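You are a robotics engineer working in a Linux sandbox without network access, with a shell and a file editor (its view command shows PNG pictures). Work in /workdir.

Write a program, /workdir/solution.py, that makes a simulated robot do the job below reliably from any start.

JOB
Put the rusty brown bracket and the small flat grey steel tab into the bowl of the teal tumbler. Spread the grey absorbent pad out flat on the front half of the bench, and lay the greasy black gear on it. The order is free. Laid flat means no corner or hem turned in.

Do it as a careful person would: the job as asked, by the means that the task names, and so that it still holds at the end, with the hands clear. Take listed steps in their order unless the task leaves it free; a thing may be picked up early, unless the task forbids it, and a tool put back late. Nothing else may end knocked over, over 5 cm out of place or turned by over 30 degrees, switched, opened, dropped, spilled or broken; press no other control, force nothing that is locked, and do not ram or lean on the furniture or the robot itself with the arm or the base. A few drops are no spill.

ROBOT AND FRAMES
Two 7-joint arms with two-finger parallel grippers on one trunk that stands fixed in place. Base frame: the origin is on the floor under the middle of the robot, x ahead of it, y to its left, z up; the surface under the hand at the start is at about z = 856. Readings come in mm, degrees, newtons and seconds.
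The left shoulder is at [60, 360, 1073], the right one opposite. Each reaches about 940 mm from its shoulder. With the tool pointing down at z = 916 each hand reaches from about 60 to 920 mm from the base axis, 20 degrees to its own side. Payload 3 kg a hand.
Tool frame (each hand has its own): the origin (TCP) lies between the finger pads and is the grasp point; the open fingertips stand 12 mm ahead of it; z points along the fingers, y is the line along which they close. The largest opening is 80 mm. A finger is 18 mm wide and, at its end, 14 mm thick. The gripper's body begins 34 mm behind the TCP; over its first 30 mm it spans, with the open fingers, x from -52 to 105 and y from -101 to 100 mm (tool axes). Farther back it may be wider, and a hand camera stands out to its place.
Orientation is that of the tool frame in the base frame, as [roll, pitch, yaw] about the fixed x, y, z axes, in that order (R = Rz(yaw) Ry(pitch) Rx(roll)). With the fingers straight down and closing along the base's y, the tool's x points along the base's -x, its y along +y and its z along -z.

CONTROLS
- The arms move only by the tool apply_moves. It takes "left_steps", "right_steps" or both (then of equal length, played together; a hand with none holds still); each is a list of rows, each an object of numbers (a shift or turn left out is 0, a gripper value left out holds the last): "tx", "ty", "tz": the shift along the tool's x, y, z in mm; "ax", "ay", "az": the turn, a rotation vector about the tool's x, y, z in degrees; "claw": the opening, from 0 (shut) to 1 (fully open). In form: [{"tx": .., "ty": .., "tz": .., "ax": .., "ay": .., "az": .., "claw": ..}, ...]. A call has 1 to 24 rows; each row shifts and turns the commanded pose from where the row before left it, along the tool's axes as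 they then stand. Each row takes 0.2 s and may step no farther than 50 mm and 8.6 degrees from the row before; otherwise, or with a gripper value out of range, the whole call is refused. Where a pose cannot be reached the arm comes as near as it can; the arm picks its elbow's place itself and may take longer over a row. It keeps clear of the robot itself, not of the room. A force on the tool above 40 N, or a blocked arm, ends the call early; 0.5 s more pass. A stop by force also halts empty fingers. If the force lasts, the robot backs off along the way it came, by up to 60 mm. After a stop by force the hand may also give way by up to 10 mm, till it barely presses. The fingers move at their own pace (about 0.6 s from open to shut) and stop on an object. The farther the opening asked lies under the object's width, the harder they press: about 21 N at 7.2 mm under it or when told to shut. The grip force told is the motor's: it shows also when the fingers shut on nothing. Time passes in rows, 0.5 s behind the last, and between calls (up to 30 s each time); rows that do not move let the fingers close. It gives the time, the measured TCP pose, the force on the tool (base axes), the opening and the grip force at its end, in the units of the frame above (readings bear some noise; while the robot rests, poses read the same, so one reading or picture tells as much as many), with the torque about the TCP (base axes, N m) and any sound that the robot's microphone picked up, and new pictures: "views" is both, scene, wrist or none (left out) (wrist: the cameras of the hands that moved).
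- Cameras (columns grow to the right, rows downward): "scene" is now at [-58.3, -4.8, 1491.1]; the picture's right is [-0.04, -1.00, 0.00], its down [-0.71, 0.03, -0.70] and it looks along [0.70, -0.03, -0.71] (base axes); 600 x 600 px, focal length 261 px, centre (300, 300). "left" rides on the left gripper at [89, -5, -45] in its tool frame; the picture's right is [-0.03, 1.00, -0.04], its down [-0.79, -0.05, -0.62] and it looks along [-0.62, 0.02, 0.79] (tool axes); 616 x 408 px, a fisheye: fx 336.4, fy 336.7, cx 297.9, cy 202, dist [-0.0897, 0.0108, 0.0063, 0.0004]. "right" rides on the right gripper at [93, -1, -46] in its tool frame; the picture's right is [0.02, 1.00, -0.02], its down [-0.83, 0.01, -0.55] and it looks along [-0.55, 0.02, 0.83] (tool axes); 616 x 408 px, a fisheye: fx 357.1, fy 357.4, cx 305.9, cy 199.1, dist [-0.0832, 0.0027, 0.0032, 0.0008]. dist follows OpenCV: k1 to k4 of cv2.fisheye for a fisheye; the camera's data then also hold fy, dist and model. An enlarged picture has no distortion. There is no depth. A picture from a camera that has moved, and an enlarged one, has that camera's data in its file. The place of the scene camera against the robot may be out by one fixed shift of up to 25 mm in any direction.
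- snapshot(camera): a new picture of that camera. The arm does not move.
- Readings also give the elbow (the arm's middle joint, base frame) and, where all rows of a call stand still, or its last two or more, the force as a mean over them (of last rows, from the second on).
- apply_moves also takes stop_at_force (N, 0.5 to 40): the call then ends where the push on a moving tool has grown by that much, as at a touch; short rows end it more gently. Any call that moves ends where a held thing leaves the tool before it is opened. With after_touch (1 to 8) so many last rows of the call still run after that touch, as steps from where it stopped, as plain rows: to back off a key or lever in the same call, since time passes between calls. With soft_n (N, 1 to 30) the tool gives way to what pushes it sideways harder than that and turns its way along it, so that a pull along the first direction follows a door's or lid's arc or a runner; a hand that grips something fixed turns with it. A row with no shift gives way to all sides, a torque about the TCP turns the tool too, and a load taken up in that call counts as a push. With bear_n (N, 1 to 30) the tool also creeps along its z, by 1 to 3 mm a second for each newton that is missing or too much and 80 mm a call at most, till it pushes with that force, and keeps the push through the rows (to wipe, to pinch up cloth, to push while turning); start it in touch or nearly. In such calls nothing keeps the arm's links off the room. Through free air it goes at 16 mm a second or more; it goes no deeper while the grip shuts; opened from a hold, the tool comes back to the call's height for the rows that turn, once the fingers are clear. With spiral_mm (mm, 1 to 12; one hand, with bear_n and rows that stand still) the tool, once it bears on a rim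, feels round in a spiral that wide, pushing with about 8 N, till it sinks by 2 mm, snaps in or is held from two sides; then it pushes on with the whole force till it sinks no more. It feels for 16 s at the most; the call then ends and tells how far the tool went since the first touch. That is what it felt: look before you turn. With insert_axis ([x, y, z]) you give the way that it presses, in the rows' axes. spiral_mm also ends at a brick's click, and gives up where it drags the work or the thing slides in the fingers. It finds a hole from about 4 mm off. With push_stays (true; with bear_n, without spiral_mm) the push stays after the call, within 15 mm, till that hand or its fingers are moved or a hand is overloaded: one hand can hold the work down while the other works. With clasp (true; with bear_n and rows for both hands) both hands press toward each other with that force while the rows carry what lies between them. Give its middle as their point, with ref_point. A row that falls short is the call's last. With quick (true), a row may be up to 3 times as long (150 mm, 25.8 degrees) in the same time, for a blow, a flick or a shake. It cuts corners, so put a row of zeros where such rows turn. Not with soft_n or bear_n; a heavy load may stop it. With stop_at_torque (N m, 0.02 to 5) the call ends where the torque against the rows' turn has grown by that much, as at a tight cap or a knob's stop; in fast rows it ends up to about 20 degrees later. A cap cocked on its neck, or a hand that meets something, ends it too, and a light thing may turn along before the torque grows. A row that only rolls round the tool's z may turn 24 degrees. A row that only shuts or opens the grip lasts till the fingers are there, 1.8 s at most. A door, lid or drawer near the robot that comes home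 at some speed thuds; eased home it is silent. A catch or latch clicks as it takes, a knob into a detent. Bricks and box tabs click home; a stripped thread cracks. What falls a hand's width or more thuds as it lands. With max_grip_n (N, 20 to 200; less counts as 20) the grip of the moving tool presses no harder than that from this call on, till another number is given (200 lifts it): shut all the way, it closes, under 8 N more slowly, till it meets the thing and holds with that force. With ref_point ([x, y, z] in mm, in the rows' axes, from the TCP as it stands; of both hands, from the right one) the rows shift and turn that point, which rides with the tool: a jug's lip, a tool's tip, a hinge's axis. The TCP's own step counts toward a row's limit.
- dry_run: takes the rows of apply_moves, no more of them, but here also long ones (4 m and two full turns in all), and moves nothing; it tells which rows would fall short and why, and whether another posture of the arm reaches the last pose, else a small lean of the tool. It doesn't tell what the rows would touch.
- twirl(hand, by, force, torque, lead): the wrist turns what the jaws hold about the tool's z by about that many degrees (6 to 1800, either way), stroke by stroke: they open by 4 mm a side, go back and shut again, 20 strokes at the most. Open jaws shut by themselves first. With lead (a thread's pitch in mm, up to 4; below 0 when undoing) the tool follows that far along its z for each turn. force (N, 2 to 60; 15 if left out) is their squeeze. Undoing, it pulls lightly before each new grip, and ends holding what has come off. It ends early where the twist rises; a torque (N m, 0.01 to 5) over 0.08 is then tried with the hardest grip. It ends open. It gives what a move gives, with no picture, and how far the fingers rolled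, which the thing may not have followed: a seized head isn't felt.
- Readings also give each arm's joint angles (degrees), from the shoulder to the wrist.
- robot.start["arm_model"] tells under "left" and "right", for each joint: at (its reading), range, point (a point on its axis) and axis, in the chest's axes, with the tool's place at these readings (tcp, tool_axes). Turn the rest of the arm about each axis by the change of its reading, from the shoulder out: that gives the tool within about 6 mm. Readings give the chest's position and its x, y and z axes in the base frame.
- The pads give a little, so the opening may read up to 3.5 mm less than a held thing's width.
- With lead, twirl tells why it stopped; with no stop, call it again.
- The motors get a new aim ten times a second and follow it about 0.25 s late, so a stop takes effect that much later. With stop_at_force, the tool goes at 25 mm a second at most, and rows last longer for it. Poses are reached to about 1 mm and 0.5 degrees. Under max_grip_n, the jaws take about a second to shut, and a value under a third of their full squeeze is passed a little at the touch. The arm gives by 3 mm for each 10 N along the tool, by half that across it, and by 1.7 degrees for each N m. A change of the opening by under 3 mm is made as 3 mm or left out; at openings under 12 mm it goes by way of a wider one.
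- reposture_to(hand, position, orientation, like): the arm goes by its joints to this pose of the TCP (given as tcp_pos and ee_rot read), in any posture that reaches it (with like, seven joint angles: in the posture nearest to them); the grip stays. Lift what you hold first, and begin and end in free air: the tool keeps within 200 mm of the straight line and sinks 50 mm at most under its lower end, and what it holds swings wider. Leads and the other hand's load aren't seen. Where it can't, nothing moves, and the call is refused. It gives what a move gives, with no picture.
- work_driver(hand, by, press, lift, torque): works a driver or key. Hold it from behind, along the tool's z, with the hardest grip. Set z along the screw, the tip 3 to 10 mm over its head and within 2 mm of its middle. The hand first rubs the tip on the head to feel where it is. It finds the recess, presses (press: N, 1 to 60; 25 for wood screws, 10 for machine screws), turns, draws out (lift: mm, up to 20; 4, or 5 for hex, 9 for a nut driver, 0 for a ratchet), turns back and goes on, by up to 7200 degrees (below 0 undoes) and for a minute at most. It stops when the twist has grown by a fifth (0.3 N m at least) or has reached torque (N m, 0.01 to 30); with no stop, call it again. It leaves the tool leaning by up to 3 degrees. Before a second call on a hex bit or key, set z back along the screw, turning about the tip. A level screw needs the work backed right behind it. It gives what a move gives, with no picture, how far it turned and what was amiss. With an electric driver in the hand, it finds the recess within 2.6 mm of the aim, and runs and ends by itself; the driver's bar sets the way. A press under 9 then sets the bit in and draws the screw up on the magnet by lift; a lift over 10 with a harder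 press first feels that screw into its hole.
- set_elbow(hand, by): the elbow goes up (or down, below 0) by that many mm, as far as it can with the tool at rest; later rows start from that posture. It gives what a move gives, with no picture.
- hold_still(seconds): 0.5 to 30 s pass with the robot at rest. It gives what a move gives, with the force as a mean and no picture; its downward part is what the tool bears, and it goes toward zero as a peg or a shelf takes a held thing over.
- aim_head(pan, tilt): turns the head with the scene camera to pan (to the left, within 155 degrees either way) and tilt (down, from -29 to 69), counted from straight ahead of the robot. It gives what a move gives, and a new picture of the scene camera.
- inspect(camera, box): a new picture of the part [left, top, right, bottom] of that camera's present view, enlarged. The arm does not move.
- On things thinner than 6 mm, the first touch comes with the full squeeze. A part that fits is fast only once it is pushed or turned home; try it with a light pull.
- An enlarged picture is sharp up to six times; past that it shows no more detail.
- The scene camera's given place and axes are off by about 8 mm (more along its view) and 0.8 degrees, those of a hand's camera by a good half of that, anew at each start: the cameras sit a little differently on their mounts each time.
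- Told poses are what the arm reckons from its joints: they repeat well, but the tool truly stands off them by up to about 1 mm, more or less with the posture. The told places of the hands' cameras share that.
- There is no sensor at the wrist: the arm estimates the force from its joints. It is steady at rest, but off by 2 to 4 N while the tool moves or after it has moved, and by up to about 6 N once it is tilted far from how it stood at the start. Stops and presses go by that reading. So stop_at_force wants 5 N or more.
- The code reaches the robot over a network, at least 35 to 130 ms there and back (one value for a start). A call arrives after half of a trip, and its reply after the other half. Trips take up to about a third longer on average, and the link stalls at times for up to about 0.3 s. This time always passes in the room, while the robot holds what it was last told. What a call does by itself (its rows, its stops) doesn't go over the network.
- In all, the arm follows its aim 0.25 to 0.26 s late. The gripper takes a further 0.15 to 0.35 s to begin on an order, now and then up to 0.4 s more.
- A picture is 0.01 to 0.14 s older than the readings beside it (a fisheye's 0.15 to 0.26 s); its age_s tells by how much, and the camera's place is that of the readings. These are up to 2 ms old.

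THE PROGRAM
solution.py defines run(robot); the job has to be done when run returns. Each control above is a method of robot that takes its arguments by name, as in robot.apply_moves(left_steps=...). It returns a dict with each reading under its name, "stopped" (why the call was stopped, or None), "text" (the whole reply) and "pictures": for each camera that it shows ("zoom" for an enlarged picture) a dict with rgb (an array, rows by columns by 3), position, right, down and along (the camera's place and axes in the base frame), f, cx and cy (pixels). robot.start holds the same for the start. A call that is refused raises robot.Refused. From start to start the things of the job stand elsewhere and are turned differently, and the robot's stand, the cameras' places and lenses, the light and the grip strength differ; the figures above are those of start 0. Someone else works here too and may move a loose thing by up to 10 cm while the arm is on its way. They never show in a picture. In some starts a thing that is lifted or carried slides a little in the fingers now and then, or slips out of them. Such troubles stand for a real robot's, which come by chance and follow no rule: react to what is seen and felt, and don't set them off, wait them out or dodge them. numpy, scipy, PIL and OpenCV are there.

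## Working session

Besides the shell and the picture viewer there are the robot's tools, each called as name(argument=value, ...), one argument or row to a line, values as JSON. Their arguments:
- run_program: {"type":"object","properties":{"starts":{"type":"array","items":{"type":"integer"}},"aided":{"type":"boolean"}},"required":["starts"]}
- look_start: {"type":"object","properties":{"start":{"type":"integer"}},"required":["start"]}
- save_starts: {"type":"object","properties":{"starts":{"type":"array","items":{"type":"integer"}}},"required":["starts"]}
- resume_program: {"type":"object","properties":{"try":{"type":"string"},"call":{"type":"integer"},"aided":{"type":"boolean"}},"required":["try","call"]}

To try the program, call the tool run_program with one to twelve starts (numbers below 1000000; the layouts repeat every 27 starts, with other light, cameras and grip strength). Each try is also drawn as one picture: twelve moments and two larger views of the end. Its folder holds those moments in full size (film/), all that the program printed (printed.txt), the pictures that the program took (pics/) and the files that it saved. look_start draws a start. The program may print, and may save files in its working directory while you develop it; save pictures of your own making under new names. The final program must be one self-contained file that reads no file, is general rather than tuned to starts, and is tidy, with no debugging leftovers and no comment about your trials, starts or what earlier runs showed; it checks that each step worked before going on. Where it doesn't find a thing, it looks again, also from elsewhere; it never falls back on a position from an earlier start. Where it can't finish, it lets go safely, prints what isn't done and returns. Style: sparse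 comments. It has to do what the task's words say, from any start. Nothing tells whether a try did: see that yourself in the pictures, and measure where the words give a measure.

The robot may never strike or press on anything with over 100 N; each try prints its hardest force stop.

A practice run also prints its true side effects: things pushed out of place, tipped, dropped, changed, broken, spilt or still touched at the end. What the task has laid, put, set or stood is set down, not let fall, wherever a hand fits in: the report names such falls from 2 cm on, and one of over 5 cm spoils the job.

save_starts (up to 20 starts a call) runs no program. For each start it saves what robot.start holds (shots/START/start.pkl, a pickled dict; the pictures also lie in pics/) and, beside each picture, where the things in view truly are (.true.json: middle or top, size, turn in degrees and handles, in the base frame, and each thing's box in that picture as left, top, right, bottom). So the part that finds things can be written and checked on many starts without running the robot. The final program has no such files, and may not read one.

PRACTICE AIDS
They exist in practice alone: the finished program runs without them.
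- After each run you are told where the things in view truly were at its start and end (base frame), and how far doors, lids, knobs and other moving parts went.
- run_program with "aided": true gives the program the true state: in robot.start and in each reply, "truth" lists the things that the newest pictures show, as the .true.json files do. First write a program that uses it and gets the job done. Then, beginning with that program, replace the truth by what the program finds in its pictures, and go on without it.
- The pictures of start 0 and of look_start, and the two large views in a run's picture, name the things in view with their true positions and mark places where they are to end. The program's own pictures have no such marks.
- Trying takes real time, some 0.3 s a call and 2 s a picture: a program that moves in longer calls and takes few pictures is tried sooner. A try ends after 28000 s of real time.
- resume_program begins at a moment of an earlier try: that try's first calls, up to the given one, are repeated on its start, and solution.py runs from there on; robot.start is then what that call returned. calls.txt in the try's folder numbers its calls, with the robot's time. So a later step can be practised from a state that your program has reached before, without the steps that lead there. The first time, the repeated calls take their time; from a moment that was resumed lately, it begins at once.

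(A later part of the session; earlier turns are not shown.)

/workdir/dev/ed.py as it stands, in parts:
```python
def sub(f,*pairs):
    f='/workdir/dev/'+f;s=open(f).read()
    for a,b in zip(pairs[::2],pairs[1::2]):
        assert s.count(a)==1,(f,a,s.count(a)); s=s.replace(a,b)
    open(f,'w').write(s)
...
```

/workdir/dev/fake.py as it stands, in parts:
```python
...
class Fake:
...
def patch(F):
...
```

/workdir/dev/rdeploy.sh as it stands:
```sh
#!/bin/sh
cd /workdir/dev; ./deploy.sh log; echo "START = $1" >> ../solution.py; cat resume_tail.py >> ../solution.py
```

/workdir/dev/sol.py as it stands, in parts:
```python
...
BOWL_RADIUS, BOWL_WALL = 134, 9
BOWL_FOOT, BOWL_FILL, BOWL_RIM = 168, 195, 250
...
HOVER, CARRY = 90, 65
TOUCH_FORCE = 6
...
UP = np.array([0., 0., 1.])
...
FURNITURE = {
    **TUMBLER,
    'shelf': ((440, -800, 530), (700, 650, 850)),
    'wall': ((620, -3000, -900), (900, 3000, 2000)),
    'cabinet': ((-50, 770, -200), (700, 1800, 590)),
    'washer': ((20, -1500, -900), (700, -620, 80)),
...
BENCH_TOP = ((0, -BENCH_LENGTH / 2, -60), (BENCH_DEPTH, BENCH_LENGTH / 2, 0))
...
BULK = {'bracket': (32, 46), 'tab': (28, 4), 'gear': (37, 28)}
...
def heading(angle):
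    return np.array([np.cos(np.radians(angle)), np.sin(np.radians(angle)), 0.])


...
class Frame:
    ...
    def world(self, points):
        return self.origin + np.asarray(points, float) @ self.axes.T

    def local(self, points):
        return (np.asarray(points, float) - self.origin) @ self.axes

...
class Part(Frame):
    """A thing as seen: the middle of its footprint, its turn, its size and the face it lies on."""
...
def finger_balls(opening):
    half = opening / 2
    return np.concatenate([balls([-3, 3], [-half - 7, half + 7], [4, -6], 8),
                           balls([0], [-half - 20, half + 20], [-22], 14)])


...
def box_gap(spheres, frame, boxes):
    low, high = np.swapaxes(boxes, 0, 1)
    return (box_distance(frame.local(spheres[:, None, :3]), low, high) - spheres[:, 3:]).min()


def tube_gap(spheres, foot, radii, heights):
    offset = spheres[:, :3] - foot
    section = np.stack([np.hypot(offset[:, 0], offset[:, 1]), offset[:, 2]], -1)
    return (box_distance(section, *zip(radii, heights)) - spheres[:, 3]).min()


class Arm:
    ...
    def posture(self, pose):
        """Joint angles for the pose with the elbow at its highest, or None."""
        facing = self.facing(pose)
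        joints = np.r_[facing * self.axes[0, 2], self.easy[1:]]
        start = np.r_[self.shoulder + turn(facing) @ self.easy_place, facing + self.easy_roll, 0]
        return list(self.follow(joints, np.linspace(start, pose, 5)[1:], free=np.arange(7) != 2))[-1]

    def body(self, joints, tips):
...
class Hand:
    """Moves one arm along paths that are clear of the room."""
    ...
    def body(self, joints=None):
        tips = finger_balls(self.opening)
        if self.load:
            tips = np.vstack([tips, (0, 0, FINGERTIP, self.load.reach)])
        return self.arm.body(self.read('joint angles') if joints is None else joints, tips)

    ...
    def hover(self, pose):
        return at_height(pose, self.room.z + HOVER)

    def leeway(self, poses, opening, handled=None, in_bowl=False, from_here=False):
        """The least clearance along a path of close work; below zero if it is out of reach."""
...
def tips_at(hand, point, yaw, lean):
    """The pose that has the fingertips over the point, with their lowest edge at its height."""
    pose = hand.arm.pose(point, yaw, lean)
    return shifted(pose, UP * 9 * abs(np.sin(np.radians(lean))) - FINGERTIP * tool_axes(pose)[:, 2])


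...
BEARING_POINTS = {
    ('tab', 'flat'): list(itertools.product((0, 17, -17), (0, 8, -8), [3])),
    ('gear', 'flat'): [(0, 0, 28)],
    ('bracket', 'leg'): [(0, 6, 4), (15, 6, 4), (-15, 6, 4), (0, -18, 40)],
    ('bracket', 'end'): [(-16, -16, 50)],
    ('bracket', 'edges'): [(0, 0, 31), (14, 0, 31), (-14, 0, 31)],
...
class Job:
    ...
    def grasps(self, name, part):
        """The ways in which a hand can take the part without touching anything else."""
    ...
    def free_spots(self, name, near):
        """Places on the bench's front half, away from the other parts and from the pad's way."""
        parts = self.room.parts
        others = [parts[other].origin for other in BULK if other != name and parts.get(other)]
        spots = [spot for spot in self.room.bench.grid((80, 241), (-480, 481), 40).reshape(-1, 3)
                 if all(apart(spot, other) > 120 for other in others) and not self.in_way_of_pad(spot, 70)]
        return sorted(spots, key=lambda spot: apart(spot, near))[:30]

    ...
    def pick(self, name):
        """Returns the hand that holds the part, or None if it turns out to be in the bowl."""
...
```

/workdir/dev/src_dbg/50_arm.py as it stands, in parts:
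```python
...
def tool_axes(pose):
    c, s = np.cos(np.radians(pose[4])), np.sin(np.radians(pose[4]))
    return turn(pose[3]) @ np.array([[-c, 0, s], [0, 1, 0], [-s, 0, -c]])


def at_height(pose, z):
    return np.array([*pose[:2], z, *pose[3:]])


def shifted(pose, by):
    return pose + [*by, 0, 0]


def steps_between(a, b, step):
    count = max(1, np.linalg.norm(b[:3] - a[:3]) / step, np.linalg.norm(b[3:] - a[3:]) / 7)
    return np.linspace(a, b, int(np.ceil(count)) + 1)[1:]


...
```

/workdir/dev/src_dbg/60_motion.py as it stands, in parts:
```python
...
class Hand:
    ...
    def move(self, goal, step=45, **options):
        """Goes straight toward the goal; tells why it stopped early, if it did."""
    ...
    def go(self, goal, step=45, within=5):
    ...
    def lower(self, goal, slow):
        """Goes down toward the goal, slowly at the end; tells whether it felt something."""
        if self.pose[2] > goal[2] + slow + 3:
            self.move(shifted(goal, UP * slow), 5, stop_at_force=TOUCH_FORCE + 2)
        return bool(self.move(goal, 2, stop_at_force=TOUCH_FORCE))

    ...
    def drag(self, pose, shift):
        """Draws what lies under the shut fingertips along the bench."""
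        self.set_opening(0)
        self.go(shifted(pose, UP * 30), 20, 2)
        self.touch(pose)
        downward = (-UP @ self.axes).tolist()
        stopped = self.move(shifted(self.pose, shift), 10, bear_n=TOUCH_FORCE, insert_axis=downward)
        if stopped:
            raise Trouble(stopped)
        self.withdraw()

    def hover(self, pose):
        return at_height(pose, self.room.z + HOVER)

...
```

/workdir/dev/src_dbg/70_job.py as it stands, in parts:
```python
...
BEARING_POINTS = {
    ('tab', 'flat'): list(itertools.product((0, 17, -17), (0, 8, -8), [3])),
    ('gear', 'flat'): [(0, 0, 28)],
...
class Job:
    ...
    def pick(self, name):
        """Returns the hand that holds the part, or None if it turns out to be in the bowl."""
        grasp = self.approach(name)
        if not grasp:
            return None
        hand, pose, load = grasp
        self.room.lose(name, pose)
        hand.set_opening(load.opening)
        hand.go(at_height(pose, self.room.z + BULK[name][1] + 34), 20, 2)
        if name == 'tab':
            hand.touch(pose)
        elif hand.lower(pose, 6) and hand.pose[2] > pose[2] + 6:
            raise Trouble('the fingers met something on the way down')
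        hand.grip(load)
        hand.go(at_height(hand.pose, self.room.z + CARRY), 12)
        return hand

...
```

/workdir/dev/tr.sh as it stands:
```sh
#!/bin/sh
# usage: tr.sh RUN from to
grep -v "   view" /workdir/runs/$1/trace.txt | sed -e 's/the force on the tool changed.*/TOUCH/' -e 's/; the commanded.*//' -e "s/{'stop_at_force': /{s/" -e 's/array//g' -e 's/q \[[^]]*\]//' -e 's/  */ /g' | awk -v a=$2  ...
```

```bash
cd /workdir/dev && ./tr.sh 023_start8 160 420 | cut -c1-190; grep -n "40" ../runs/023_start8/trace.txt | grep -i "stopped" | cut -c1-400
```

```text
167.5 l 2 [-56.4 603.7 512.8] [-28.1 0.1] F [-0.9 0. 1.4] w 80.0 
171.1 r 14 [ 118.6 -219.9 292.2] [-50. -0.1] F [1. 0.8 0.2] w 79.6 
171.8 r 1 {'views': 'wrist'} [ 118.8 -219.7 292.1] [-49.9 -0.2] F [1. 0.8 0.2] w 79.6 
174.2 r 9 [ 52.8 -280.2 343.7] [-0.1 20.2] F [3.7 0.4 1. ] w 79.6 
174.9 r 1 {'views': 'wrist'} [ 53.1 -280. 343.6] [-0.1 20.1] F [3.7 0.5 0.9] w 79.6 
177.6 r 10 [ 168.9 -280.4 304.3] [ 50.2 -15.1] F [ 0.3 -1. 0.3] w 79.6 
178.3 r 1 {'views': 'wrist'} [ 168.7 -280.6 304.4] [ 50.1 -15.1] F [ 0.4 -1. 0.2] w 79.6 
182.3 r 16 [118.5 341.1 293.5] [-50. -0.1] F [ 1.7 -1.5 0.6] w 79.6 
183.1 r 1 {'views': 'wrist'} [118.4 340.8 293.7] [-49.9 -0.1] F [ 1.6 -1.4 0.5] w 79.6 
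185.5 r 9 [ 52.2 280.2 343.6] [-0.1 20.1] F [ 2. -0.1 0.1] w 79.6 
186.2 r 1 {'views': 'wrist'} [ 52.3 280.4 343.6] [-0.1 20. ] F [ 1.8 -0.1 0.2] w 79.6 
188.8 r 10 [169.5 278.6 303.5] [ 50.2 -15. ] F [ 0.5 -0.3 -1.2] w 79.6 
189.6 r 1 {'views': 'wrist'} [169.2 278.6 303.7] [ 50.1 -15. ] F [ 0.6 -0.1 -1.3] w 79.6 
 measured [ 500.4 -329.8 865.4] 6.5 [472. 300. 0.] [ 401.5 -200.5 0. ] {'left': ([0., 0., 0., 0., 0., 0.]), 'right': ([2.5, 1.5, 4.6, 0.4, 0. , 0.3])}
 note pad [3, 4, 5, 6, 7, 8] 1100 (([437.9, 31.9, 0. ]), 2, ([216., 176.]), 'flat', '') ERR (([-1.7, 0.2, 0.4]), 1)
 note bracket [3, 4, 5, 6, 7, 8] 1100 None 
 note gear [3, 4, 5, 6, 7, 8] 1100 (([ 55.4, -363.7, 0. ]), 11, ([0., 0.]), 'flat', '') ERR (([-0.4, -0.8, -0.6]), 48)
 note tab [3, 4, 5, 6, 7, 8] 1100 (([307.2, 292.6, 0. ]), 123, ([0., 0.]), 'flat', '') ERR (([-1.5, -0.3, -0.6]), 1)
206.0 r 11 [268.8 198.9 295.2] [17.1 40.9] F [1.4 0.7 1.2] w 79.6 
208.0 r 7 [422.9 246.3 294.8] [17.1 40.8] F [ 1. -0.7 -0.5] w 79.6 
209.4 r 4 [404.2 240.2 339.6] [17.1 41.2] F [ 1.5 -1. -0.3] w 79.6 
210.1 r 1 {'views': 'wrist'} [404.3 240.2 339.4] [17.1 41.2] F [ 1.6 -1. -0.6] w 79.6 
 bowl bracket 9 [414.1 327.1 195. ] TRUE [405.7 331. 195.6]
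242.1 r 6 [268.3 199. 340.2] [17.1 41.1] F [ 2.1 -0.9 0.3] w 79.6 
244.4 r 9 [171.4 78.8 336.8] [-20.2 5. ] F [ 1. -0.3 0.5] w 79.6 
245.2 r 1 {'views': 'wrist'} [171.7 79. 336.7] [-20.1 5. ] F [ 1. -0.3 0.4] w 79.6 
247.2 r 7 [171. -15.2 335.4] [20.1 4.9] F [ 0.4 -0.2 0.3] w 79.6 
248.0 r 1 {'views': 'wrist'} [171. -15. 335.6] [20.1 4.9] F [ 0.4 -0.1 0.3] w 79.6 
 note pad [10, 11] 150 (([437.3, 31.4, 0. ]), 2, ([216., 176.]), 'flat', '') ERR (([-2.2, -0.3, 0.4]), 0)
 note gear [10, 11] 300 None 
252.1 r 8 [337.5 40.2 89.4] [-0.2 0.2] F [ 0.9 -0.9 -0.1] w 79.6 
252.9 r 1 {'views': 'wrist'} [337.5 40.3 89.9] [-0.2 0.2] F [ 0.9 -0.9 -0.2] w 79.6 
254.7 r 3 [337.5 40.4 89.9] [-0.2 0.2] F [ 0.9 -0.9 -0.3] w 0.0 
256.0 r 4 [336.8 39.5 44.2] [-0.2 0.2] F [ 1.1 -1.1 -0.9] w 0.0 
257.8 r 6 {s8} [336.5 40.2 21. ] [ 0.3 -0.3] F [ 1.1 -1. 1.2] w 0.0 
259.8 r 13 {s6} [337.3 40.3 14.3] [0.3 0. ] F [ 0.9 -1.6 1.5] w 0.0 ['stopped in row 7 (right hand): TOUCH
265.2 r 24 {'bear_n': 6, 'insert_axis': [2.710505431213761e-20, -0.0034906514152236376, 0.9999939076577903]} [104.6 41.8 14.3] [ 0.3 -0. ] F [ 3.8 -0.2 6.5] w 0.0 
266.9 r 6 {'bear_n': 6, 'insert_axis': [2.710505431213761e-20, -0.0034906514152236376, 0.9999939076577903]} [55.5 42.7 14.1] [ 0.4 -0.1] F [ 3.2 -1.1 6.3] w 0.0 
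268.4 r 5 [55.1 42.2 88.2] [ 0.3 -0.2] F [ 1.7 -1.1 -0.7] w 0.0 
270.4 r 3 [55.1 42.3 88.1] [ 0.3 -0.3] F [ 1.7 -1. -0.7] w 79.6 
271.1 r 1 {'views': 'wrist'} [55.1 42.3 88.1] [ 0.3 -0.3] F [ 1.7 -1.1 -0.7] w 79.6 
273.2 r 7 [112.9 65.5 299.1] [-40.1 -4.8] F [ 0.7 -1.3 -0.5] w 79.6 
273.9 r 1 {'views': 'wrist'} [113.1 65.5 299.2] [-40. -4.8] F [ 0.7 -1.2 -0.8] w 79.6 
277.2 r 13 [113.9 -3.4 299.2] [39.8 -5.1] F [-0.4 0.5 0.6] w 79.6 
277.9 r 1 {'views': 'wrist'} [113.9 -3.3 299.1] [39.7 -5.1] F [-0.4 0.5 0.5] w 79.6 
 note pad [14, 15] 180 (([155.7, 34.4, 0. ]), 1, ([216., 176.]), 'flat', '') ERR (([-3.3, 1. , 0.4]), -1)
281.2 r 11 [ 56.5 -364.3 90.4] [4.6 0.3] F [ 1.8 -1.2 0.5] w 79.6 
281.9 r 1 {'views': 'wrist'} [ 56.7 -364.1 90.4] [4.6 0.3] F [ 1.7 -1.2 0.5] w 79.6 
 note gear [16] 14 (([ 56.4, -362.6, 0. ]), 11, ([0., 0.]), 'flat', '') ERR (([ 0.5, 0.4, -0.6]), 48)
283.6 r 3 [ 56.8 -364.1 90.4] [4.6 0.3] F [ 1.8 -1.2 0.4] w 59.7 
284.8 r 3 [ 56.1 -362.3 62.3] [ 4.2 -0.1] F [ 0.8 -1. 1.1] w 59.7 
286.7 r 7 {s8} [ 56.3 -362.6 32.7] [ 4.6 -0.1] F [ 1. -1. 1.] w 59.7 
288.1 r 4 {s6} [ 56.3 -362.4 27.6] [ 4.6 -0.1] F [ 1. -0.5 1.7] w 59.7 
289.6 r 3 [ 56.2 -362.3 27.5] [ 4.3 -0.1] F [ 1.1 -0.1 1.7] w 31.2 
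291.2 r 5 [ 56.2 -363.3 64.9] [ 4.3 -0.1] F [ 0. -0.3 -3.8] w 31.2 
294.2 r 3 [ 97.5 -196.2 65.1] [4.4 0.1] F [ 1.9 -2.2 -0.1] w 0.0 
295.3 r 3 [ 97.4 -196.2 65.1] [4.4 0.1] F [ 2.1 -2.2 -0.1] w 0.0 
297.1 r 3 [ 97.4 -196.2 65.1] [4.4 0.1] F [ 2. -2.2 -0.1] w 59.7 
297.1 r 18 [ 97.4 -196.2 65.1] [4.4 0.1] F [ 2. -2.2 -0.1] w 59.7 
298.2 r 3 [ 97.7 -195.6 89.9] [4.5 0.1] F [ 2.1 0.3 -0.2] w 59.7 
300.4 r 8 [ 89.9 -190.1 187.8] [-40.2 -4.8] F [ 1.1 -1. -1.1] w 59.7 
301.9 r 3 [ 89.9 -190.1 187.7] [-40.1 -4.9] F [ 1.1 -1. -1.1] w 79.6 
302.7 r 1 {'views': 'wrist'} [ 89.9 -190.1 187.7] [-40.1 -4.9] F [ 1.1 -1. -1.1] w 79.6 
305.9 r 13 [ 89.8 -202.1 188.3] [40.1 -5.3] F [ 2.5 -0.5 -0.4] w 79.6 
306.6 r 1 {'views': 'wrist'} [ 89.7 -202. 188.2] [40.1 -5.3] F [ 2.5 -0.6 -0.3] w 79.6 
 note gear [17, 18] 180 (([ 89.1, -245.6, 0. ]), 11, ([0., 0.]), 'flat', '') ERR (([-0.3, -1.7, -0.6]), 48)
309.3 r 7 [ 89.9 -246.1 90.1] [3.7 0.3] F [ 1.7 -0.7 0.9] w 79.6 
310.1 r 1 {'views': 'wrist'} [ 90. -246. 90.1] [3.8 0.3] F [ 1.8 -0.5 0.8] w 79.6 
 note gear [19] 14 (([ 90.8, -244.7, 0. ]), 10, ([0., 0.]), 'flat', '') ERR (([ 1.3, -0.6, -0.6]), 47)
311.6 r 3 [ 90. -246. 90.2] [3.8 0.3] F [ 1.7 -0.6 0.8] w 59.7 
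312.7 r 3 [ 90.1 -244.5 61.9] [ 3.8 -0.1] F [ 2.2 -0.6 1.5] w 59.7 
314.6 r 7 {s8} [ 91.2 -244.5 32.9] [ 3.8 -0.1] F [ 1.5 -0.2 2.6] w 59.7 
316.0 r 4 {s6} [ 91.1 -244.7 27.5] [ 3.8 -0.1] F [ 2. -0.7 2.8] w 59.7 
317.7 r 3 [ 91.3 -244.6 27.5] [3.8 0.2] F [1. 0.4 2.4] w 30.8 
319.3 r 5 [ 90.6 -245.2 65.1] [3.8 0.2] F [ 1.6 -0.6 -5.1] w 30.8 
322.2 r 3 [127. -90.9 65.2] [3.8 0.2] F [ 2.1 -0.7 0.5] w 0.0 
323.3 r 3 [127. -90.9 65.2] [3.8 0.2] F [ 2. -0.8 0.5] w 0.0 
325.1 r 3 [127. -90.9 65.2] [3.8 0.2] F [ 2.1 -0.7 0.5] w 60.5 
325.1 r 13 [127. -90.9 65.2] [3.8 0.2] F [ 2.1 -0.7 0.5] w 60.5 
326.2 r 3 [127.1 -91.2 89.8] [3.8 0.2] F [ 2.2 0.3 -1.2] w 60.5 
328.4 r 8 [119.7 -84. 188.3] [-40. -5.1] F [ 2.4 -1.6 -1.5] w 60.5 
330.0 r 3 [119.8 -84. 188.2] [-40. -5.1] F [ 2.4 -1.6 -1.5] w 80.0 
330.7 r 1 {'views': 'wrist'} [119.8 -83.9 188.2] [-40. -5.1] F [ 2.3 -1.6 -1.4] w 80.0 
333.9 r 13 [119.6 -97.2 188.1] [40. -4.6] F [ 1.6 -0.3 0.4] w 80.0 
334.7 r 1 {'views': 'wrist'} [119.7 -97.1 188. ] [39.9 -4.6] F [ 1.6 -0.4 0.3] w 80.0 
 note gear [20, 21] 180 (([ 115.1, -143.6, 0. ]), 12, ([0., 0.]), 'flat', '') ERR (([-0. , -1.4, -0.6]), 48)
337.1 r 6 [ 115.1 -144.3 90.1] [ 5.3 -0.1] F [ 1.3 -0.1 0.9] w 80.0 
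337.9 r 1 {'views': 'wrist'} [ 114.9 -144.1 90.1] [ 5.4 -0.1] F [ 1.3 -0.2 0.8] w 80.0 
 note gear [22] 14 (([ 116.1, -143.1, 0. ]), 12, ([0., 0.]), 'flat', '') ERR (([ 0.9, -0.8, -0.6]), 48)
339.6 r 3 [ 114.8 -144.4 90.1] [ 5.4 -0.1] F [ 1.5 -0.2 0.9] w 60.1 
340.8 r 3 [ 115.9 -142.9 61.9] [5.4 0. ] F [ 0.9 -0.3 -0.4] w 60.1 
342.7 r 7 {s8} [ 116.1 -142.8 33.1] [5.4 0.1] F [ 1.2 -0.6 1.5] w 60.1 
344.2 r 5 {s6} [ 115.6 -143.5 27.7] [4.9 0. ] F [ 1.3 -0.2 1.7] w 60.1 
345.8 r 3 [ 115.7 -143.4 27.8] [ 4.9 -0.1] F [ 1.5 -0.6 1.6] w 30.8 
347.3 r 5 [ 115.9 -143.2 64.5] [ 4.9 -0.1] F [ 0.5 -0.9 -4.6] w 30.8 
349.9 r 9 [155. 34.7 65.3] [5.3 0.1] F [ 0.5 -0.9 -4.3] w 30.8 
351.4 r 5 {s8} [155. 34.1 45.9] [ 4.8 -0.1] F [ 0.8 -0.6 -2.3] w 30.8 
354.3 r 17 {s6} [156.4 34.5 29.9] [4.8 0.2] F [ 1.4 -1.4 2.4] w 30.8 ['stops so far: 1, the hardest at 40 N', 'stopped in row 12 (right hand): the force on the tool passed its limit at 40 N 
357.1 r 3 [155.9 34.4 30. ] [4.8 0.1] F [ 1.9 -0.8 0.6] w 59.7 ['stops so far: 1, the hardest at 40 N']
358.6 r 5 [156.3 34.6 87.4] [4.8 0.1] F [ 1.7 -0.7 -0.7] w 59.7 ['stops so far: 1, the hardest at 40 N']
360.6 r 7 [136.3 47.8 283.7] [-34.9 -9.9] F [ 1.6 -1.5 -0.8] w 59.7 ['stops so far: 1, the hardest at 40 N']
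362.2 r 3 [136.4 47.8 283.5] [-34.9 -9.9] F [ 1.6 -1.4 -0.8] w 79.6 ['stops so far: 1, the hardest at 40 N']
362.9 r 1 {'views': 'wrist'} [136.4 47.8 283.5] [-34.9 -9.9] F [ 1.7 -1.4 -0.9] w 79.6 ['stops so far: 1, the hardest at 40 N']
365.7 r 11 [138.4 21.6 283.5] [35.1 -9.9] F [0.3 0.6 0.8] w 79.6 ['stops so far: 1, the hardest at 40 N']
366.5 r 1 {'views': 'wrist'} [138.3 21.5 283.6] [35. -9.9] F [0.2 0.5 0.9] w 79.6 ['stops so far: 1, the hardest at 40 N']
 note pad [23, 24] 180 (([154.8, 33.8, 0. ]), 1, ([216., 176.]), 'flat', '') ERR (([-4.1, 0.6, 0.4]), 0)
 note gear [23, 24] 180 (([155.9, 33.5, 0. ]), 14, ([0., 0.]), 'flat', '') ERR (([ 0.5, -0.8, -1.6]), 48)
370.4 r 10 [-156.8 -122.2 506.8] [-26.6 0.4] F [ 0.7 -0.3 0. ] w 79.6 ['stops so far: 1, the hardest at 40 N']
373.6 l 13 [262. 330.3 178.1] [-39.8 9.7] F [-0.4 -1.2 1.3] w 80.0 ['stops so far: 1, the hardest at 40 N']
374.4 l 1 {'views': 'wrist'} [262.4 330.3 178.9] [-39.8 9.8] F [-0.1 -1.5 1.3] w 80.0 ['stops so far: 1, the hardest at 40 N']
380.9 l 13 [262.6 255.4 179.1] [39.9 9.9] F [-0.5 -1.6 1. ] w 80.0 ['stops so far: 1, the hardest at 40 N']
381.7 l 1 {'views': 'wrist'} [262.5 255.3 179.2] [39.9 9.9] F [-0.4 -1.3 1.1] w 80.0 ['stops so far: 1, the hardest at 40 N']
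 note tab [25, 26] 180 (([307.1, 293. , 0. ]), 124, ([0., 0.]), 'flat', '') ERR (([-1.7, 0.2, -0.6]), 2)
415.3 l 14 [-72.1 592.5 508.4] [-26.6 -0. ] F [-1.3 -1.8 0.8] w 80.0 ['stops so far: 1, the hardest at 40 N']
49:259.8 r 13 {'stop_at_force': 6} [337.3  40.3  14.3] [0.3 0. ] F [ 0.9 -1.6  1.5] w 0.0 q [ 20  58 -20  59  19  66  -6] ['stopped in row 7 (right hand): the force on the tool changed by as much as was asked; the commanded pose now l']
121:354.3 r 17 {'stop_at_force': 6} [156.4  34.5  29.9] [4.8 0.2] F [ 1.4 -1.4  2.4] w 30.8 q [ 40  26 -33 116  20  43 -17] ['stops so far: 1, the hardest at 40 N', 'stopped in row 12 (right hand): the force on the tool passed its limit at 40 N (the readings are from after th']
```

```bash
cd /workdir/dev && export PYTHONDONTWRITEBYTECODE=1 OMP_NUM_THREADS=1 && cat > d1.py <<'EOF'
from fake import *
F=Fake(8);patch(F);name='tab'
F.things[name]=part=Part(F.bench.world([308,292,0]),123)
J=Job(F);print([h.name for h in J.bowl_hands])
res=[]
for hand,yaw,lean,point in itertools.product(J.hands,np.arange(0,360,15)+F.bench.yaw,(0,12,17,22,26,30,35,-12,-30,-45),BEARING_POINTS[name,'flat']):
    pose=tips_at(hand,part.world(point)+heading(yaw)*8*np.sign(lean),yaw,lean)
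    g=hand.leeway([pose],0,name)
    if g>0: res.append((round(g,1),round(hand.leeway([pose,hand.hover(pose)],0,name),1),hand.name,round(yaw-F.bench.yaw),lean,point))
for r in sorted(res)[::-1][:25]: print(r)
EOF
timeout 400 python d1.py | grep -v "^ *[0-9]* \(left\|right\)"
```

```text
['left']
(np.float64(8.9), np.float64(2.8), 'right', 15, 22, (17, 8, 3))
(np.float64(8.9), np.float64(2.7), 'left', 15, 22, (17, 8, 3))
(np.float64(6.3), np.float64(0.4), 'right', 30, 22, (17, 8, 3))
(np.float64(6.2), np.float64(0.4), 'left', 30, 22, (17, 8, 3))
(np.float64(5.1), np.float64(5.1), 'right', 0, 22, (17, 8, 3))
(np.float64(5.1), np.float64(5.1), 'left', 0, 22, (17, 8, 3))
(np.float64(4.9), np.float64(-3.2), 'right', 15, 22, (0, 8, 3))
(np.float64(4.9), np.float64(-3.3), 'left', 15, 22, (0, 8, 3))
(np.float64(3.9), np.float64(-1.3), 'right', 0, 22, (0, 8, 3))
(np.float64(3.9), np.float64(-1.4), 'left', 0, 22, (0, 8, 3))
(np.float64(3.2), np.float64(-4.5), 'right', 15, 22, (17, 0, 3))
(np.float64(3.2), np.float64(-4.6), 'left', 15, 22, (17, 0, 3))
(np.float64(2.6), np.float64(2.6), 'right', 345, 22, (17, 8, 3))
(np.float64(2.6), np.float64(2.6), 'left', 345, 22, (17, 8, 3))
(np.float64(2.6), np.float64(-0.8), 'right', 0, 22, (-17, 8, 3))
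(np.float64(2.6), np.float64(-0.9), 'left', 0, 22, (-17, 8, 3))
(np.float64(2.6), np.float64(-5.0), 'right', 345, 22, (0, 8, 3))
(np.float64(2.6), np.float64(-5.0), 'left', 345, 22, (0, 8, 3))
(np.float64(2.4), np.float64(-4.0), 'right', 15, 17, (17, 8, 3))
(np.float64(2.4), np.float64(-4.0), 'left', 15, 17, (17, 8, 3))
(np.float64(2.1), np.float64(2.1), 'right', 345, 26, (17, 8, 3))
(np.float64(2.1), np.float64(2.1), 'right', 30, 26, (17, 8, 3))
(np.float64(2.1), np.float64(2.1), 'right', 15, 26, (17, 8, 3))
(np.float64(2.1), np.float64(2.1), 'right', 15, 26, (0, 8, 3))
(np.float64(2.1), np.float64(2.1), 'right', 0, 26, (17, 8, 3))
```

```bash
cd /workdir/dev && export PYTHONDONTWRITEBYTECODE=1 OMP_NUM_THREADS=1 && cat > e1.py <<'EOF'
from ed import *
sub('src/50_arm.py','''def steps_between''','''def backed_off(pose, z):
    """The pose drawn back along the fingers, up to this height."""
    along = tool_axes(pose)[:, 2]
    return shifted(pose, along * (z - pose[2]) / along[2])


def steps_between''')
sub('src/60_motion.py','''        return at_height(pose, self.room.z + HOVER)''','''        return backed_off(pose, self.room.z + HOVER)''',
'''        self.go(shifted(pose, UP * 30), 20, 2)''','''        self.go(backed_off(pose, pose[2] + 30), 20, 2)''',
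'''self.move(goal, 2, stop_at_force=TOUCH_FORCE)''','''self.move(goal, 1.5, stop_at_force=TOUCH_FORCE)''')
sub('src/70_job.py','''hand.go(at_height(pose, self.room.z + BULK[name][1] + 34), 20, 2)''','''hand.go(backed_off(pose, self.room.z + BULK[name][1] + 34), 20, 2)''',
'''hand.go(at_height(hand.pose, self.room.z + CARRY), 12)''','''hand.go(backed_off(hand.pose, self.room.z + CARRY), 12)''',
'''(0, 17, -17), (0, 8, -8)''','''(0, 20, -20), (0, 10, -10)''')
EOF
python e1.py; ./build.sh; (timeout 550 python cov.py 1 90 > c1.txt 2>&1 &) ; timeout 550 python cov.py 2 90 > c2.txt 2>&1; sleep 15; cat c1.txt c2.txt | grep -v " ok True"; ./rdeploy.sh 8
```

```text
20 tab flat 320 318 100 no hand can get at the tab False cpu 8 gap 118
25 tab flat 325 173 299 no hand can get at the tab False cpu 10 gap 99
11 bracket end 320 368 155 no hand can get at the bracket False cpu 2 gap 113
22 bracket end 308 190 144 no hand can get at the bracket False cpu 2 gap 97
('bracket', 'edges', 'ok', False) 10
('bracket', 'edges', 'ok', True) 5
('bracket', 'end', 'no hand can get at the bracket', False) 2
('bracket', 'end', 'ok', False) 9
('bracket', 'end', 'ok', True) 4
('bracket', 'leg', 'ok', False) 14
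('bracket', 'leg', 'ok', True) 1
('gear', 'flat', 'ok', False) 14
('gear', 'flat', 'ok', True) 1
('tab', 'flat', 'no hand can get at the tab', False) 2
('tab', 'flat', 'ok', False) 6
('tab', 'flat', 'ok', True) 22
25 tab flat 325 108 67 no hand can get at the tab False cpu 9 gap 99
19 tab flat 305 356 249 no hand can get at the tab False cpu 14 gap 66
24 tab flat 292 160 288 no hand can get at the tab False cpu 9 gap 26
1 gear flat 314 403 95 no hand can get at the gear False cpu 1 gap 119
('bracket', 'edges', 'ok', False) 8
('bracket', 'edges', 'ok', True) 7
('bracket', 'end', 'ok', False) 11
('bracket', 'end', 'ok', True) 4
('bracket', 'leg', 'ok', False) 13
('bracket', 'leg', 'ok', True) 2
('gear', 'flat', 'no hand can get at the gear', False) 1
('gear', 'flat', 'ok', False) 14
('tab', 'flat', 'no hand can get at the tab', False) 3
('tab', 'flat', 'ok', False) 6
('tab', 'flat', 'ok', True) 21
```

resume_program(
  try="019_start8",
  call=82,
  aided=true,
)

```text
start 8: the program ran to its end; ended at 362 s after 61 calls; force stops 0; side effects: none; picture: runs/024_start8/film.png
truly, at the start (base frame, mm): rusty bracket middle [493.0, -9.0, 886.0], turned 15.0 degrees; tumbler bowl top [932.0, 23.0, 1061.0], turned -83.0 degrees; burred tab middle [624.0, -102.0, 867.0], turned -59.0 degrees; absorbent pad middle [931.0, -247.0, 867.0], its own corners [[1044.0, -334.0, 866.0], [1040.0, -159.0, 866.0], [823.0, -163.0, 866.0], [827.0, -339.0, 866.0]], 100% lying open; cleaning bench top [659.0, -311.0, 866.0], turned -83.0 degrees; greasy gear middle [597.0, -684.0, 880.0], turned 143.0 degrees
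truly, at the end (base frame, mm): rusty bracket middle [866.0, 45.0, 1081.0], turned 7.0 degrees; tumbler bowl top [932.0, 23.0, 1061.0], turned -83.0 degrees; burred tab middle [774.0, -4.0, 867.0], turned 122.0 degrees; absorbent pad middle [650.0, -280.0, 867.0], its own corners [[762.0, -367.0, 866.0], [759.0, -192.0, 866.0], [542.0, -195.0, 866.0], [546.0, -371.0, 866.0]], 100% lying open; cleaning bench top [659.0, -311.0, 866.0], turned -83.0 degrees; greasy gear middle [648.0, -280.0, 881.0], turned 144.0 degrees
truly, parts that move: tumbler stop button slides from 0 (shut) to 5 (open) mm: -0 at the start, -0 to -0 on the way, -0 at the end; tumbler bowl slides from -6 (shut) to 6 (open) mm: -0 at the start, -0 to -0 on the way, -0 at the end; tumbler start button slides from 0 (shut) to 5 (open) mm: -0 at the start, -0 to -0 on the way, -0 at the end
Setback (tab in the bowl): no hand can get at the tab.
Setback (tab in the bowl): no hand can get at the tab.
Not done: tab in the bowl.
```

```bash
cd /workdir/dev && export PYTHONDONTWRITEBYTECODE=1 OMP_NUM_THREADS=1 && cat > d1.py <<'EOF'
from fake import *
def parts_gap(room,body):
    o={}
    for k,b in zip(body._fields,body):
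        for f,box in FURNITURE.items(): o[k+':'+f]=box_gap(b,room.bench,[box])
        o[k+':bowl']=tube_gap(b,room.bowl,(-BOWL_RADIUS,BOWL_RADIUS),(125,BOWL_RIM))
        if k!='fingers': o[k+':top']=box_gap(b,room.bench,[BENCH_TOP])
    return [(k,round(float(v),1)) for k,v in sorted(o.items(),key=lambda kv:kv[1])[:3]]
for n,u,v,y in eval(sys.argv[1]):
    F=Fake(n);patch(F);name='tab'
    F.things[name]=part=Part(F.bench.world([u,v,0]),y+F.bench.yaw)
    J=Job(F);print(n,u,v,[h.name for h in J.bowl_hands])
    res=[]
    for hand,yaw,lean,point in itertools.product(J.hands,np.arange(0,360,15)+F.bench.yaw,(0,12,17,22,26,-12,-30,-45,-60),BEARING_POINTS[name,'flat']):
        pose=tips_at(hand,part.world(point)+heading(yaw)*8*np.sign(lean),yaw,lean)
        g=hand.leeway([pose],0,name)
        if g>0: res.append((round(float(g),1),round(float(hand.leeway([pose,hand.hover(pose)],0,name)),1),hand.name,round(yaw-F.bench.yaw),lean,point,[parts_gap(J.room,hand.arm.body(hand.arm.posture(p),finger_balls(0))) for p in (pose,hand.hover(pose)) if hand.arm.posture(p) is not None]))
    for r in sorted(res)[::-1][:7]: print(r)
EOF
timeout 400 python d1.py "[(8,308,292,117),(24,292,160,288),(19,305,356,249),(25,325,108,67)]"
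```

```text
8 308 292 ['left']
(9.9, 9.9, 'right', 15, 22, (20, 10, 3), [[('camera:top', 9.9), ('palm:buttons', 11.7), ('palm:body', 17.4)], [('palm:bowl', 34.2), ('palm:body', 53.5), ('fingers:buttons', 58.0)]])
(9.9, 9.9, 'left', 15, 22, (20, 10, 3), [[('camera:top', 9.9), ('palm:buttons', 11.7), ('palm:body', 17.4)], [('palm:bowl', 34.2), ('palm:body', 53.5), ('fingers:buttons', 58.0)]])
(9.6, 9.6, 'right', 30, 22, (20, 10, 3), [[('palm:buttons', 9.6), ('palm:body', 9.6), ('camera:top', 9.9)], [('palm:bowl', 29.2), ('palm:body', 36.9), ('fingers:bowl', 55.2)]])
(9.4, 9.4, 'left', 30, 22, (20, 10, 3), [[('palm:buttons', 9.4), ('palm:body', 9.5), ('camera:top', 9.9)], [('palm:bowl', 29.2), ('palm:body', 36.8), ('fingers:bowl', 55.1)]])
(7.7, 7.7, 'right', 0, 22, (20, 10, 3), [[('palm:buttons', 7.7), ('camera:top', 9.9), ('palm:body', 21.0)], [('palm:bowl', 38.6), ('fingers:buttons', 56.2), ('palm:body', 57.6)]])
(7.7, 7.7, 'left', 0, 22, (20, 10, 3), [[('palm:buttons', 7.7), ('camera:top', 9.9), ('palm:body', 21.0)], [('palm:bowl', 38.6), ('fingers:buttons', 56.2), ('palm:body', 57.6)]])
(6.5, 6.5, 'right', 15, 22, (0, 10, 3), [[('palm:buttons', 6.5), ('palm:body', 8.3), ('camera:top', 9.9)], [('palm:bowl', 27.3), ('palm:body', 45.6), ('fingers:buttons', 55.5)]])
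24 292 160 ['left']
(21.4, 21.4, 'left', 0, 12, (-20, -10, 3), [[('palm:body', 21.4), ('camera:top', 28.7), ('palm:bowl', 48.2)], [('palm:body', 44.1), ('palm:bowl', 54.9), ('fingers:body', 70.1)]])
(21.1, 21.1, 'right', 0, 12, (-20, -10, 3), [[('palm:body', 21.1), ('camera:top', 28.7), ('palm:bowl', 47.9)], [('palm:body', 44.0), ('palm:bowl', 54.9), ('fingers:body', 70.0)]])
(19.5, 19.5, 'right', 15, 17, (20, -10, 3), [[('camera:top', 19.5), ('palm:body', 20.6), ('fingers:body', 47.3)], [('palm:body', 50.1), ('fingers:body', 69.6), ('palm:bowl', 81.0)]])
(19.5, 19.5, 'right', 15, 17, (0, -10, 3), [[('camera:top', 19.5), ('palm:body', 21.3), ('palm:top', 47.7)], [('palm:body', 50.9), ('fingers:body', 70.7), ('palm:bowl', 74.8)]])
(19.5, 19.5, 'right', 15, 17, (-20, -10, 3), [[('camera:top', 19.5), ('palm:body', 24.5), ('palm:top', 47.7)], [('palm:body', 53.2), ('palm:bowl', 70.1), ('fingers:body', 75.2)]])
(19.5, 19.5, 'right', 0, 17, (0, -10, 3), [[('camera:top', 19.5), ('palm:body', 21.6), ('palm:top', 47.7)], [('palm:body', 51.3), ('palm:bowl', 71.2), ('fingers:body', 71.3)]])
(19.5, 19.5, 'right', 0, 17, (-20, -10, 3), [[('camera:top', 19.5), ('palm:body', 27.8), ('palm:top', 47.7)], [('palm:body', 56.9), ('palm:bowl', 66.4), ('fingers:body', 77.4)]])
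19 305 356 ['right']
(1.1, 1.1, 'right', 15, 26, (20, 0, 3), [[('camera:top', 2.0), ('palm:buttons', 3.7), ('palm:body', 15.0)], [('palm:bowl', 37.6), ('fingers:buttons', 52.1), ('palm:body', 56.8)]])
(1.1, 1.1, 'right', 15, 22, (20, -10, 3), [[('palm:buttons', 6.1), ('camera:top', 9.9), ('palm:body', 18.9)], [('palm:bowl', 36.5), ('palm:body', 54.9), ('fingers:buttons', 54.9)]])
(1.1, 1.1, 'left', 15, 26, (20, 0, 3), [[('camera:top', 2.1), ('palm:buttons', 3.7), ('palm:body', 15.0)], [('palm:bowl', 37.6), ('fingers:buttons', 52.1), ('palm:body', 56.8)]])
(1.1, 1.1, 'left', 15, 22, (20, -10, 3), [[('palm:buttons', 6.1), ('camera:top', 9.9), ('palm:body', 18.9)], [('palm:bowl', 36.5), ('palm:body', 54.9), ('fingers:buttons', 54.9)]])
(0.8, 0.8, 'right', 330, 26, (0, -10, 3), [[('camera:top', 2.1), ('palm:buttons', 3.3), ('palm:body', 8.0)], [('palm:body', 43.9), ('fingers:buttons', 49.9), ('palm:bowl', 51.5)]])
(0.8, 0.8, 'left', 330, 26, (0, -10, 3), [[('camera:top', 2.1), ('palm:buttons', 3.3), ('palm:body', 8.0)], [('palm:body', 43.9), ('fingers:buttons', 49.9), ('palm:bowl', 51.5)]])
(0.6, 0.1, 'left', 30, 22, (20, -10, 3), [[('palm:buttons', 4.4), ('camera:top', 9.9), ('palm:body', 11.0)], [('palm:bowl', 31.3), ('palm:body', 38.3), ('fingers:buttons', 51.2)]])
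25 325 108 ['left']
(29.2, 29.2, 'left', 195, -30, (-20, -10, 3), [[('palm:top', 29.2), ('camera:body', 34.2), ('fingers:front feet', 40.2)], [('camera:body', 72.3), ('camera:bowl', 84.7), ('palm:body', 87.2)]])
(29.1, 29.1, 'right', 195, -30, (-20, -10, 3), [[('palm:top', 29.1), ('camera:body', 34.6), ('fingers:front feet', 40.5)], [('camera:body', 72.4), ('camera:bowl', 84.8), ('palm:body', 87.2)]])
(29.1, 25.1, 'right', 300, -30, (-20, -10, 3), [[('palm:top', 29.1), ('camera:body', 29.4), ('palm:front feet', 33.2)], [('camera:body', 70.1), ('palm:body', 72.8), ('palm:bowl', 78.1)]])
(28.7, 28.7, 'right', 60, 12, (-20, 0, 3), [[('camera:top', 28.7), ('palm:body', 28.8), ('fingers:front feet', 42.5)], [('palm:body', 50.8), ('fingers:body', 77.4), ('fingers:front feet', 84.3)]])
(28.6, 28.6, 'right', 300, -30, (-20, 0, 3), [[('palm:front feet', 28.6), ('palm:top', 29.1), ('palm:body', 32.1)], [('palm:body', 68.9), ('camera:body', 70.8), ('palm:bowl', 75.9)]])
(27.3, 27.3, 'right', 60, 12, (-20, -10, 3), [[('palm:body', 27.3), ('camera:top', 28.7), ('fingers:front feet', 40.6)], [('palm:body', 49.5), ('fingers:body', 77.1), ('fingers:front feet', 83.1)]])
(27.3, 27.0, 'left', 180, -30, (-20, 0, 3), [[('palm:top', 29.1), ('palm:body', 34.8), ('links:bowl', 37.8)], [('camera:body', 73.0), ('palm:body', 77.3), ('fingers:body', 83.3)]])
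```

```bash
cd /workdir/dev && export PYTHONDONTWRITEBYTECODE=1 OMP_NUM_THREADS=1 && cat > d2.py <<'EOF'
from fake import *
for n,u,v,y in eval(sys.argv[1]):
    F=Fake(n);patch(F);name='tab'
    F.things[name]=part=Part(F.bench.world([u,v,0]),y+F.bench.yaw)
    if n==8: F.things['bracket']=Part(F.bench.world([414,327,195]),0,face='leg')
    J=Job(F);print(n,u,v,[h.name for h in J.bowl_hands])
    for k in F.things: J.room.parts[k]=copy.deepcopy(F.things[k])
    print({k:F.bench.local(p.origin) for k,p in F.things.items()})
    print([(*F.bench.local(s)[:2].round().astype(int).tolist(),int(any(J.grasps(name,Part(s,part.yaw))))) for s in J.free_spots(name,part.origin)])
    o=Hand.begin_drag;c=[0]
    def bd(h,pose,shift,handled):
        end=shifted(pose,shift);r=o(h,pose,shift,handled);c[0]+=1
        if c[0]<12 or r: print('  ',h.name,F.bench.local(pose[:3]),pose[3:]-[F.bench.yaw,0],F.bench.local(end[:3]),h.leeway([h.hover(pose),pose,end,h.hover(end)][::-1],0,handled),r)
        return r
    Hand.begin_drag=bd
    try: J.pick(name);print('ok')
    except Trouble as e: print(e,c)
    Hand.begin_drag=o
EOF
timeout 500 python d2.py "[(8,308,292,117),(24,292,160,288),(25,325,108,67)]"
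```

```text
8 308 292 ['left']
{'tab': array([308., 292.,   0.]), 'bracket': array([414., 327., 195.]), 'gear': array([  55., -363.,    0.]), 'pad': array([438.,  32.,   0.])}
[(240, 280, 0), (240, 320, 0), (240, 240, 0), (240, 360, 0), (200, 280, 0), (200, 320, 0), (240, 200, 0), (200, 240, 0), (240, 400, 0), (200, 360, 0), (200, 200, 0), (160, 280, 0), (160, 320, 0), (200, 400, 0), (160, 240, 0), (160, 360, 0), (240, 440, 0), (160, 200, 0), (160, 400, 0), (200, 440, 0), (120, 280, 0), (120, 320, 0), (120, 240, 0), (240, 480, 0), (120, 360, 0), (160, 440, 0), (120, 200, 0), (120, 400, 0), (200, 480, 0), (80, 280, 0)]
no hand can get at the tab [0]
24 292 160 ['left']
{'tab': array([292., 160.,   0.]), 'bracket': array([157., 280.,   0.]), 'gear': array([ 127., -446.,    0.]), 'pad': array([438.,  32.,   0.])}
[(240, 400, 0), (200, 400, 1), (240, 440, 0), (200, 440, 1), (120, 400, 1), (160, 440, 1), (80, 400, 1), (240, -160, 0), (240, 480, 1), (120, 440, 1), (200, -160, 0), (200, 480, 1), (160, -160, 0), (160, 480, 1), (80, 440, 1), (120, -160, 0), (120, 480, 1), (240, -200, 0), (200, -200, 0), (160, -200, 0), (80, -160, 0), (80, 480, 1), (120, -200, 0), (240, -240, 0), (200, -240, 0), (80, -200, 0), (160, -240, 0), (120, -240, 0), (240, -280, 0), (200, -280, 0)]
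   left [295. 159.  17.] [-15.  22.] [203. 399.  17.] -14.660240949968696 False
   left [295. 158.  17.] [-30.  22.] [203. 398.  17.] -15.53733331351691 False
   left [296. 160.  17.] [-0. 22.] [204. 400.  17.] -12.554176772554257 False
   left [295. 161.  17.] [15. 22.] [203. 401.  17.] -13.252482685949971 False
   left [295. 162.  17.] [30. 22.] [203. 402.  17.] -18.23399357473297 False
   left [288. 155.  17.] [-15.  12.] [196. 395.  17.] -13.019163650181895 False
   left [288. 157.  17.] [ 0. 12.] [196. 397.  17.] -9.487431548094566 False
   left [292. 160.  18.] [-135.  -45.] [200. 400.  18.] -2.0363831686772365 False
   right [293. 163.  17.] [75. 22.] [201. 403.  17.] -0.04044752427455478 False
   right [294. 163.  17.] [60. 22.] [202. 403.  17.] -0.07576342668221514 False
   right [296. 160.  17.] [-0. 22.] [204. 400.  17.] -12.554902593671073 False
no hand can get at the tab [360]
25 325 108 ['left']
{'tab': array([325., 108.,   0.]), 'bracket': array([174.,  91.,   0.]), 'gear': array([ 132., -194.,    0.]), 'pad': array([438.,  31.,   0.])}
[(240, 200, 1), (240, 240, 1), (200, 240, 1), (240, 280, 1), (160, 240, 1), (200, 280, 1), (120, 200, 1), (240, 320, 0), (160, 280, 1), (120, 240, 1), (200, 320, 1), (80, 200, 1), (240, 360, 0), (120, 280, 1), (160, 320, 1), (80, 240, 1), (200, 360, 1), (120, 320, 1), (80, 280, 1), (160, 360, 1), (240, 400, 0), (200, 400, 1), (80, 320, 1), (120, 360, 1), (160, 400, 1), (240, 440, 0), (80, 360, 1), (200, 440, 1), (120, 400, 1), (160, 440, 1)]
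   left [327. 109.  18.] [-165.  -30.] [242. 201.  18.] -3.136507004387738 False
   left [328. 113.  17.] [60. 12.] [243. 205.  17.] -17.310890287992947 False
   left [325. 108.  18.] [-135.  -45.] [240. 200.  18.] -5.148332011775551 False
   left [325. 108.  18.] [-150.  -45.] [240. 200.  18.] -11.955206561217446 False
   left [327. 108.  18.] [-180.  -30.] [242. 200.  18.] -5.069943822486266 False
   left [327. 110.  17.] [45. 22.] [242. 202.  17.] -18.017768679794358 False
   right [326. 113.  17.] [75. 12.] [241. 205.  17.] -14.907513036787513 False
   right [328. 113.  17.] [60. 12.] [243. 205.  17.] -17.450621897049245 False
   left [340. 106.  17.] [-165.  -12.] [255. 198.  17.] -5.658213959073372 False
   left [327. 111.  17.] [60. 22.] [242. 203.  17.] -inf False
   left [321. 112.  17.] [-180.  -12.] [236. 204.  17.] -13.95114175738695 False
no hand can get at the tab [780]
```

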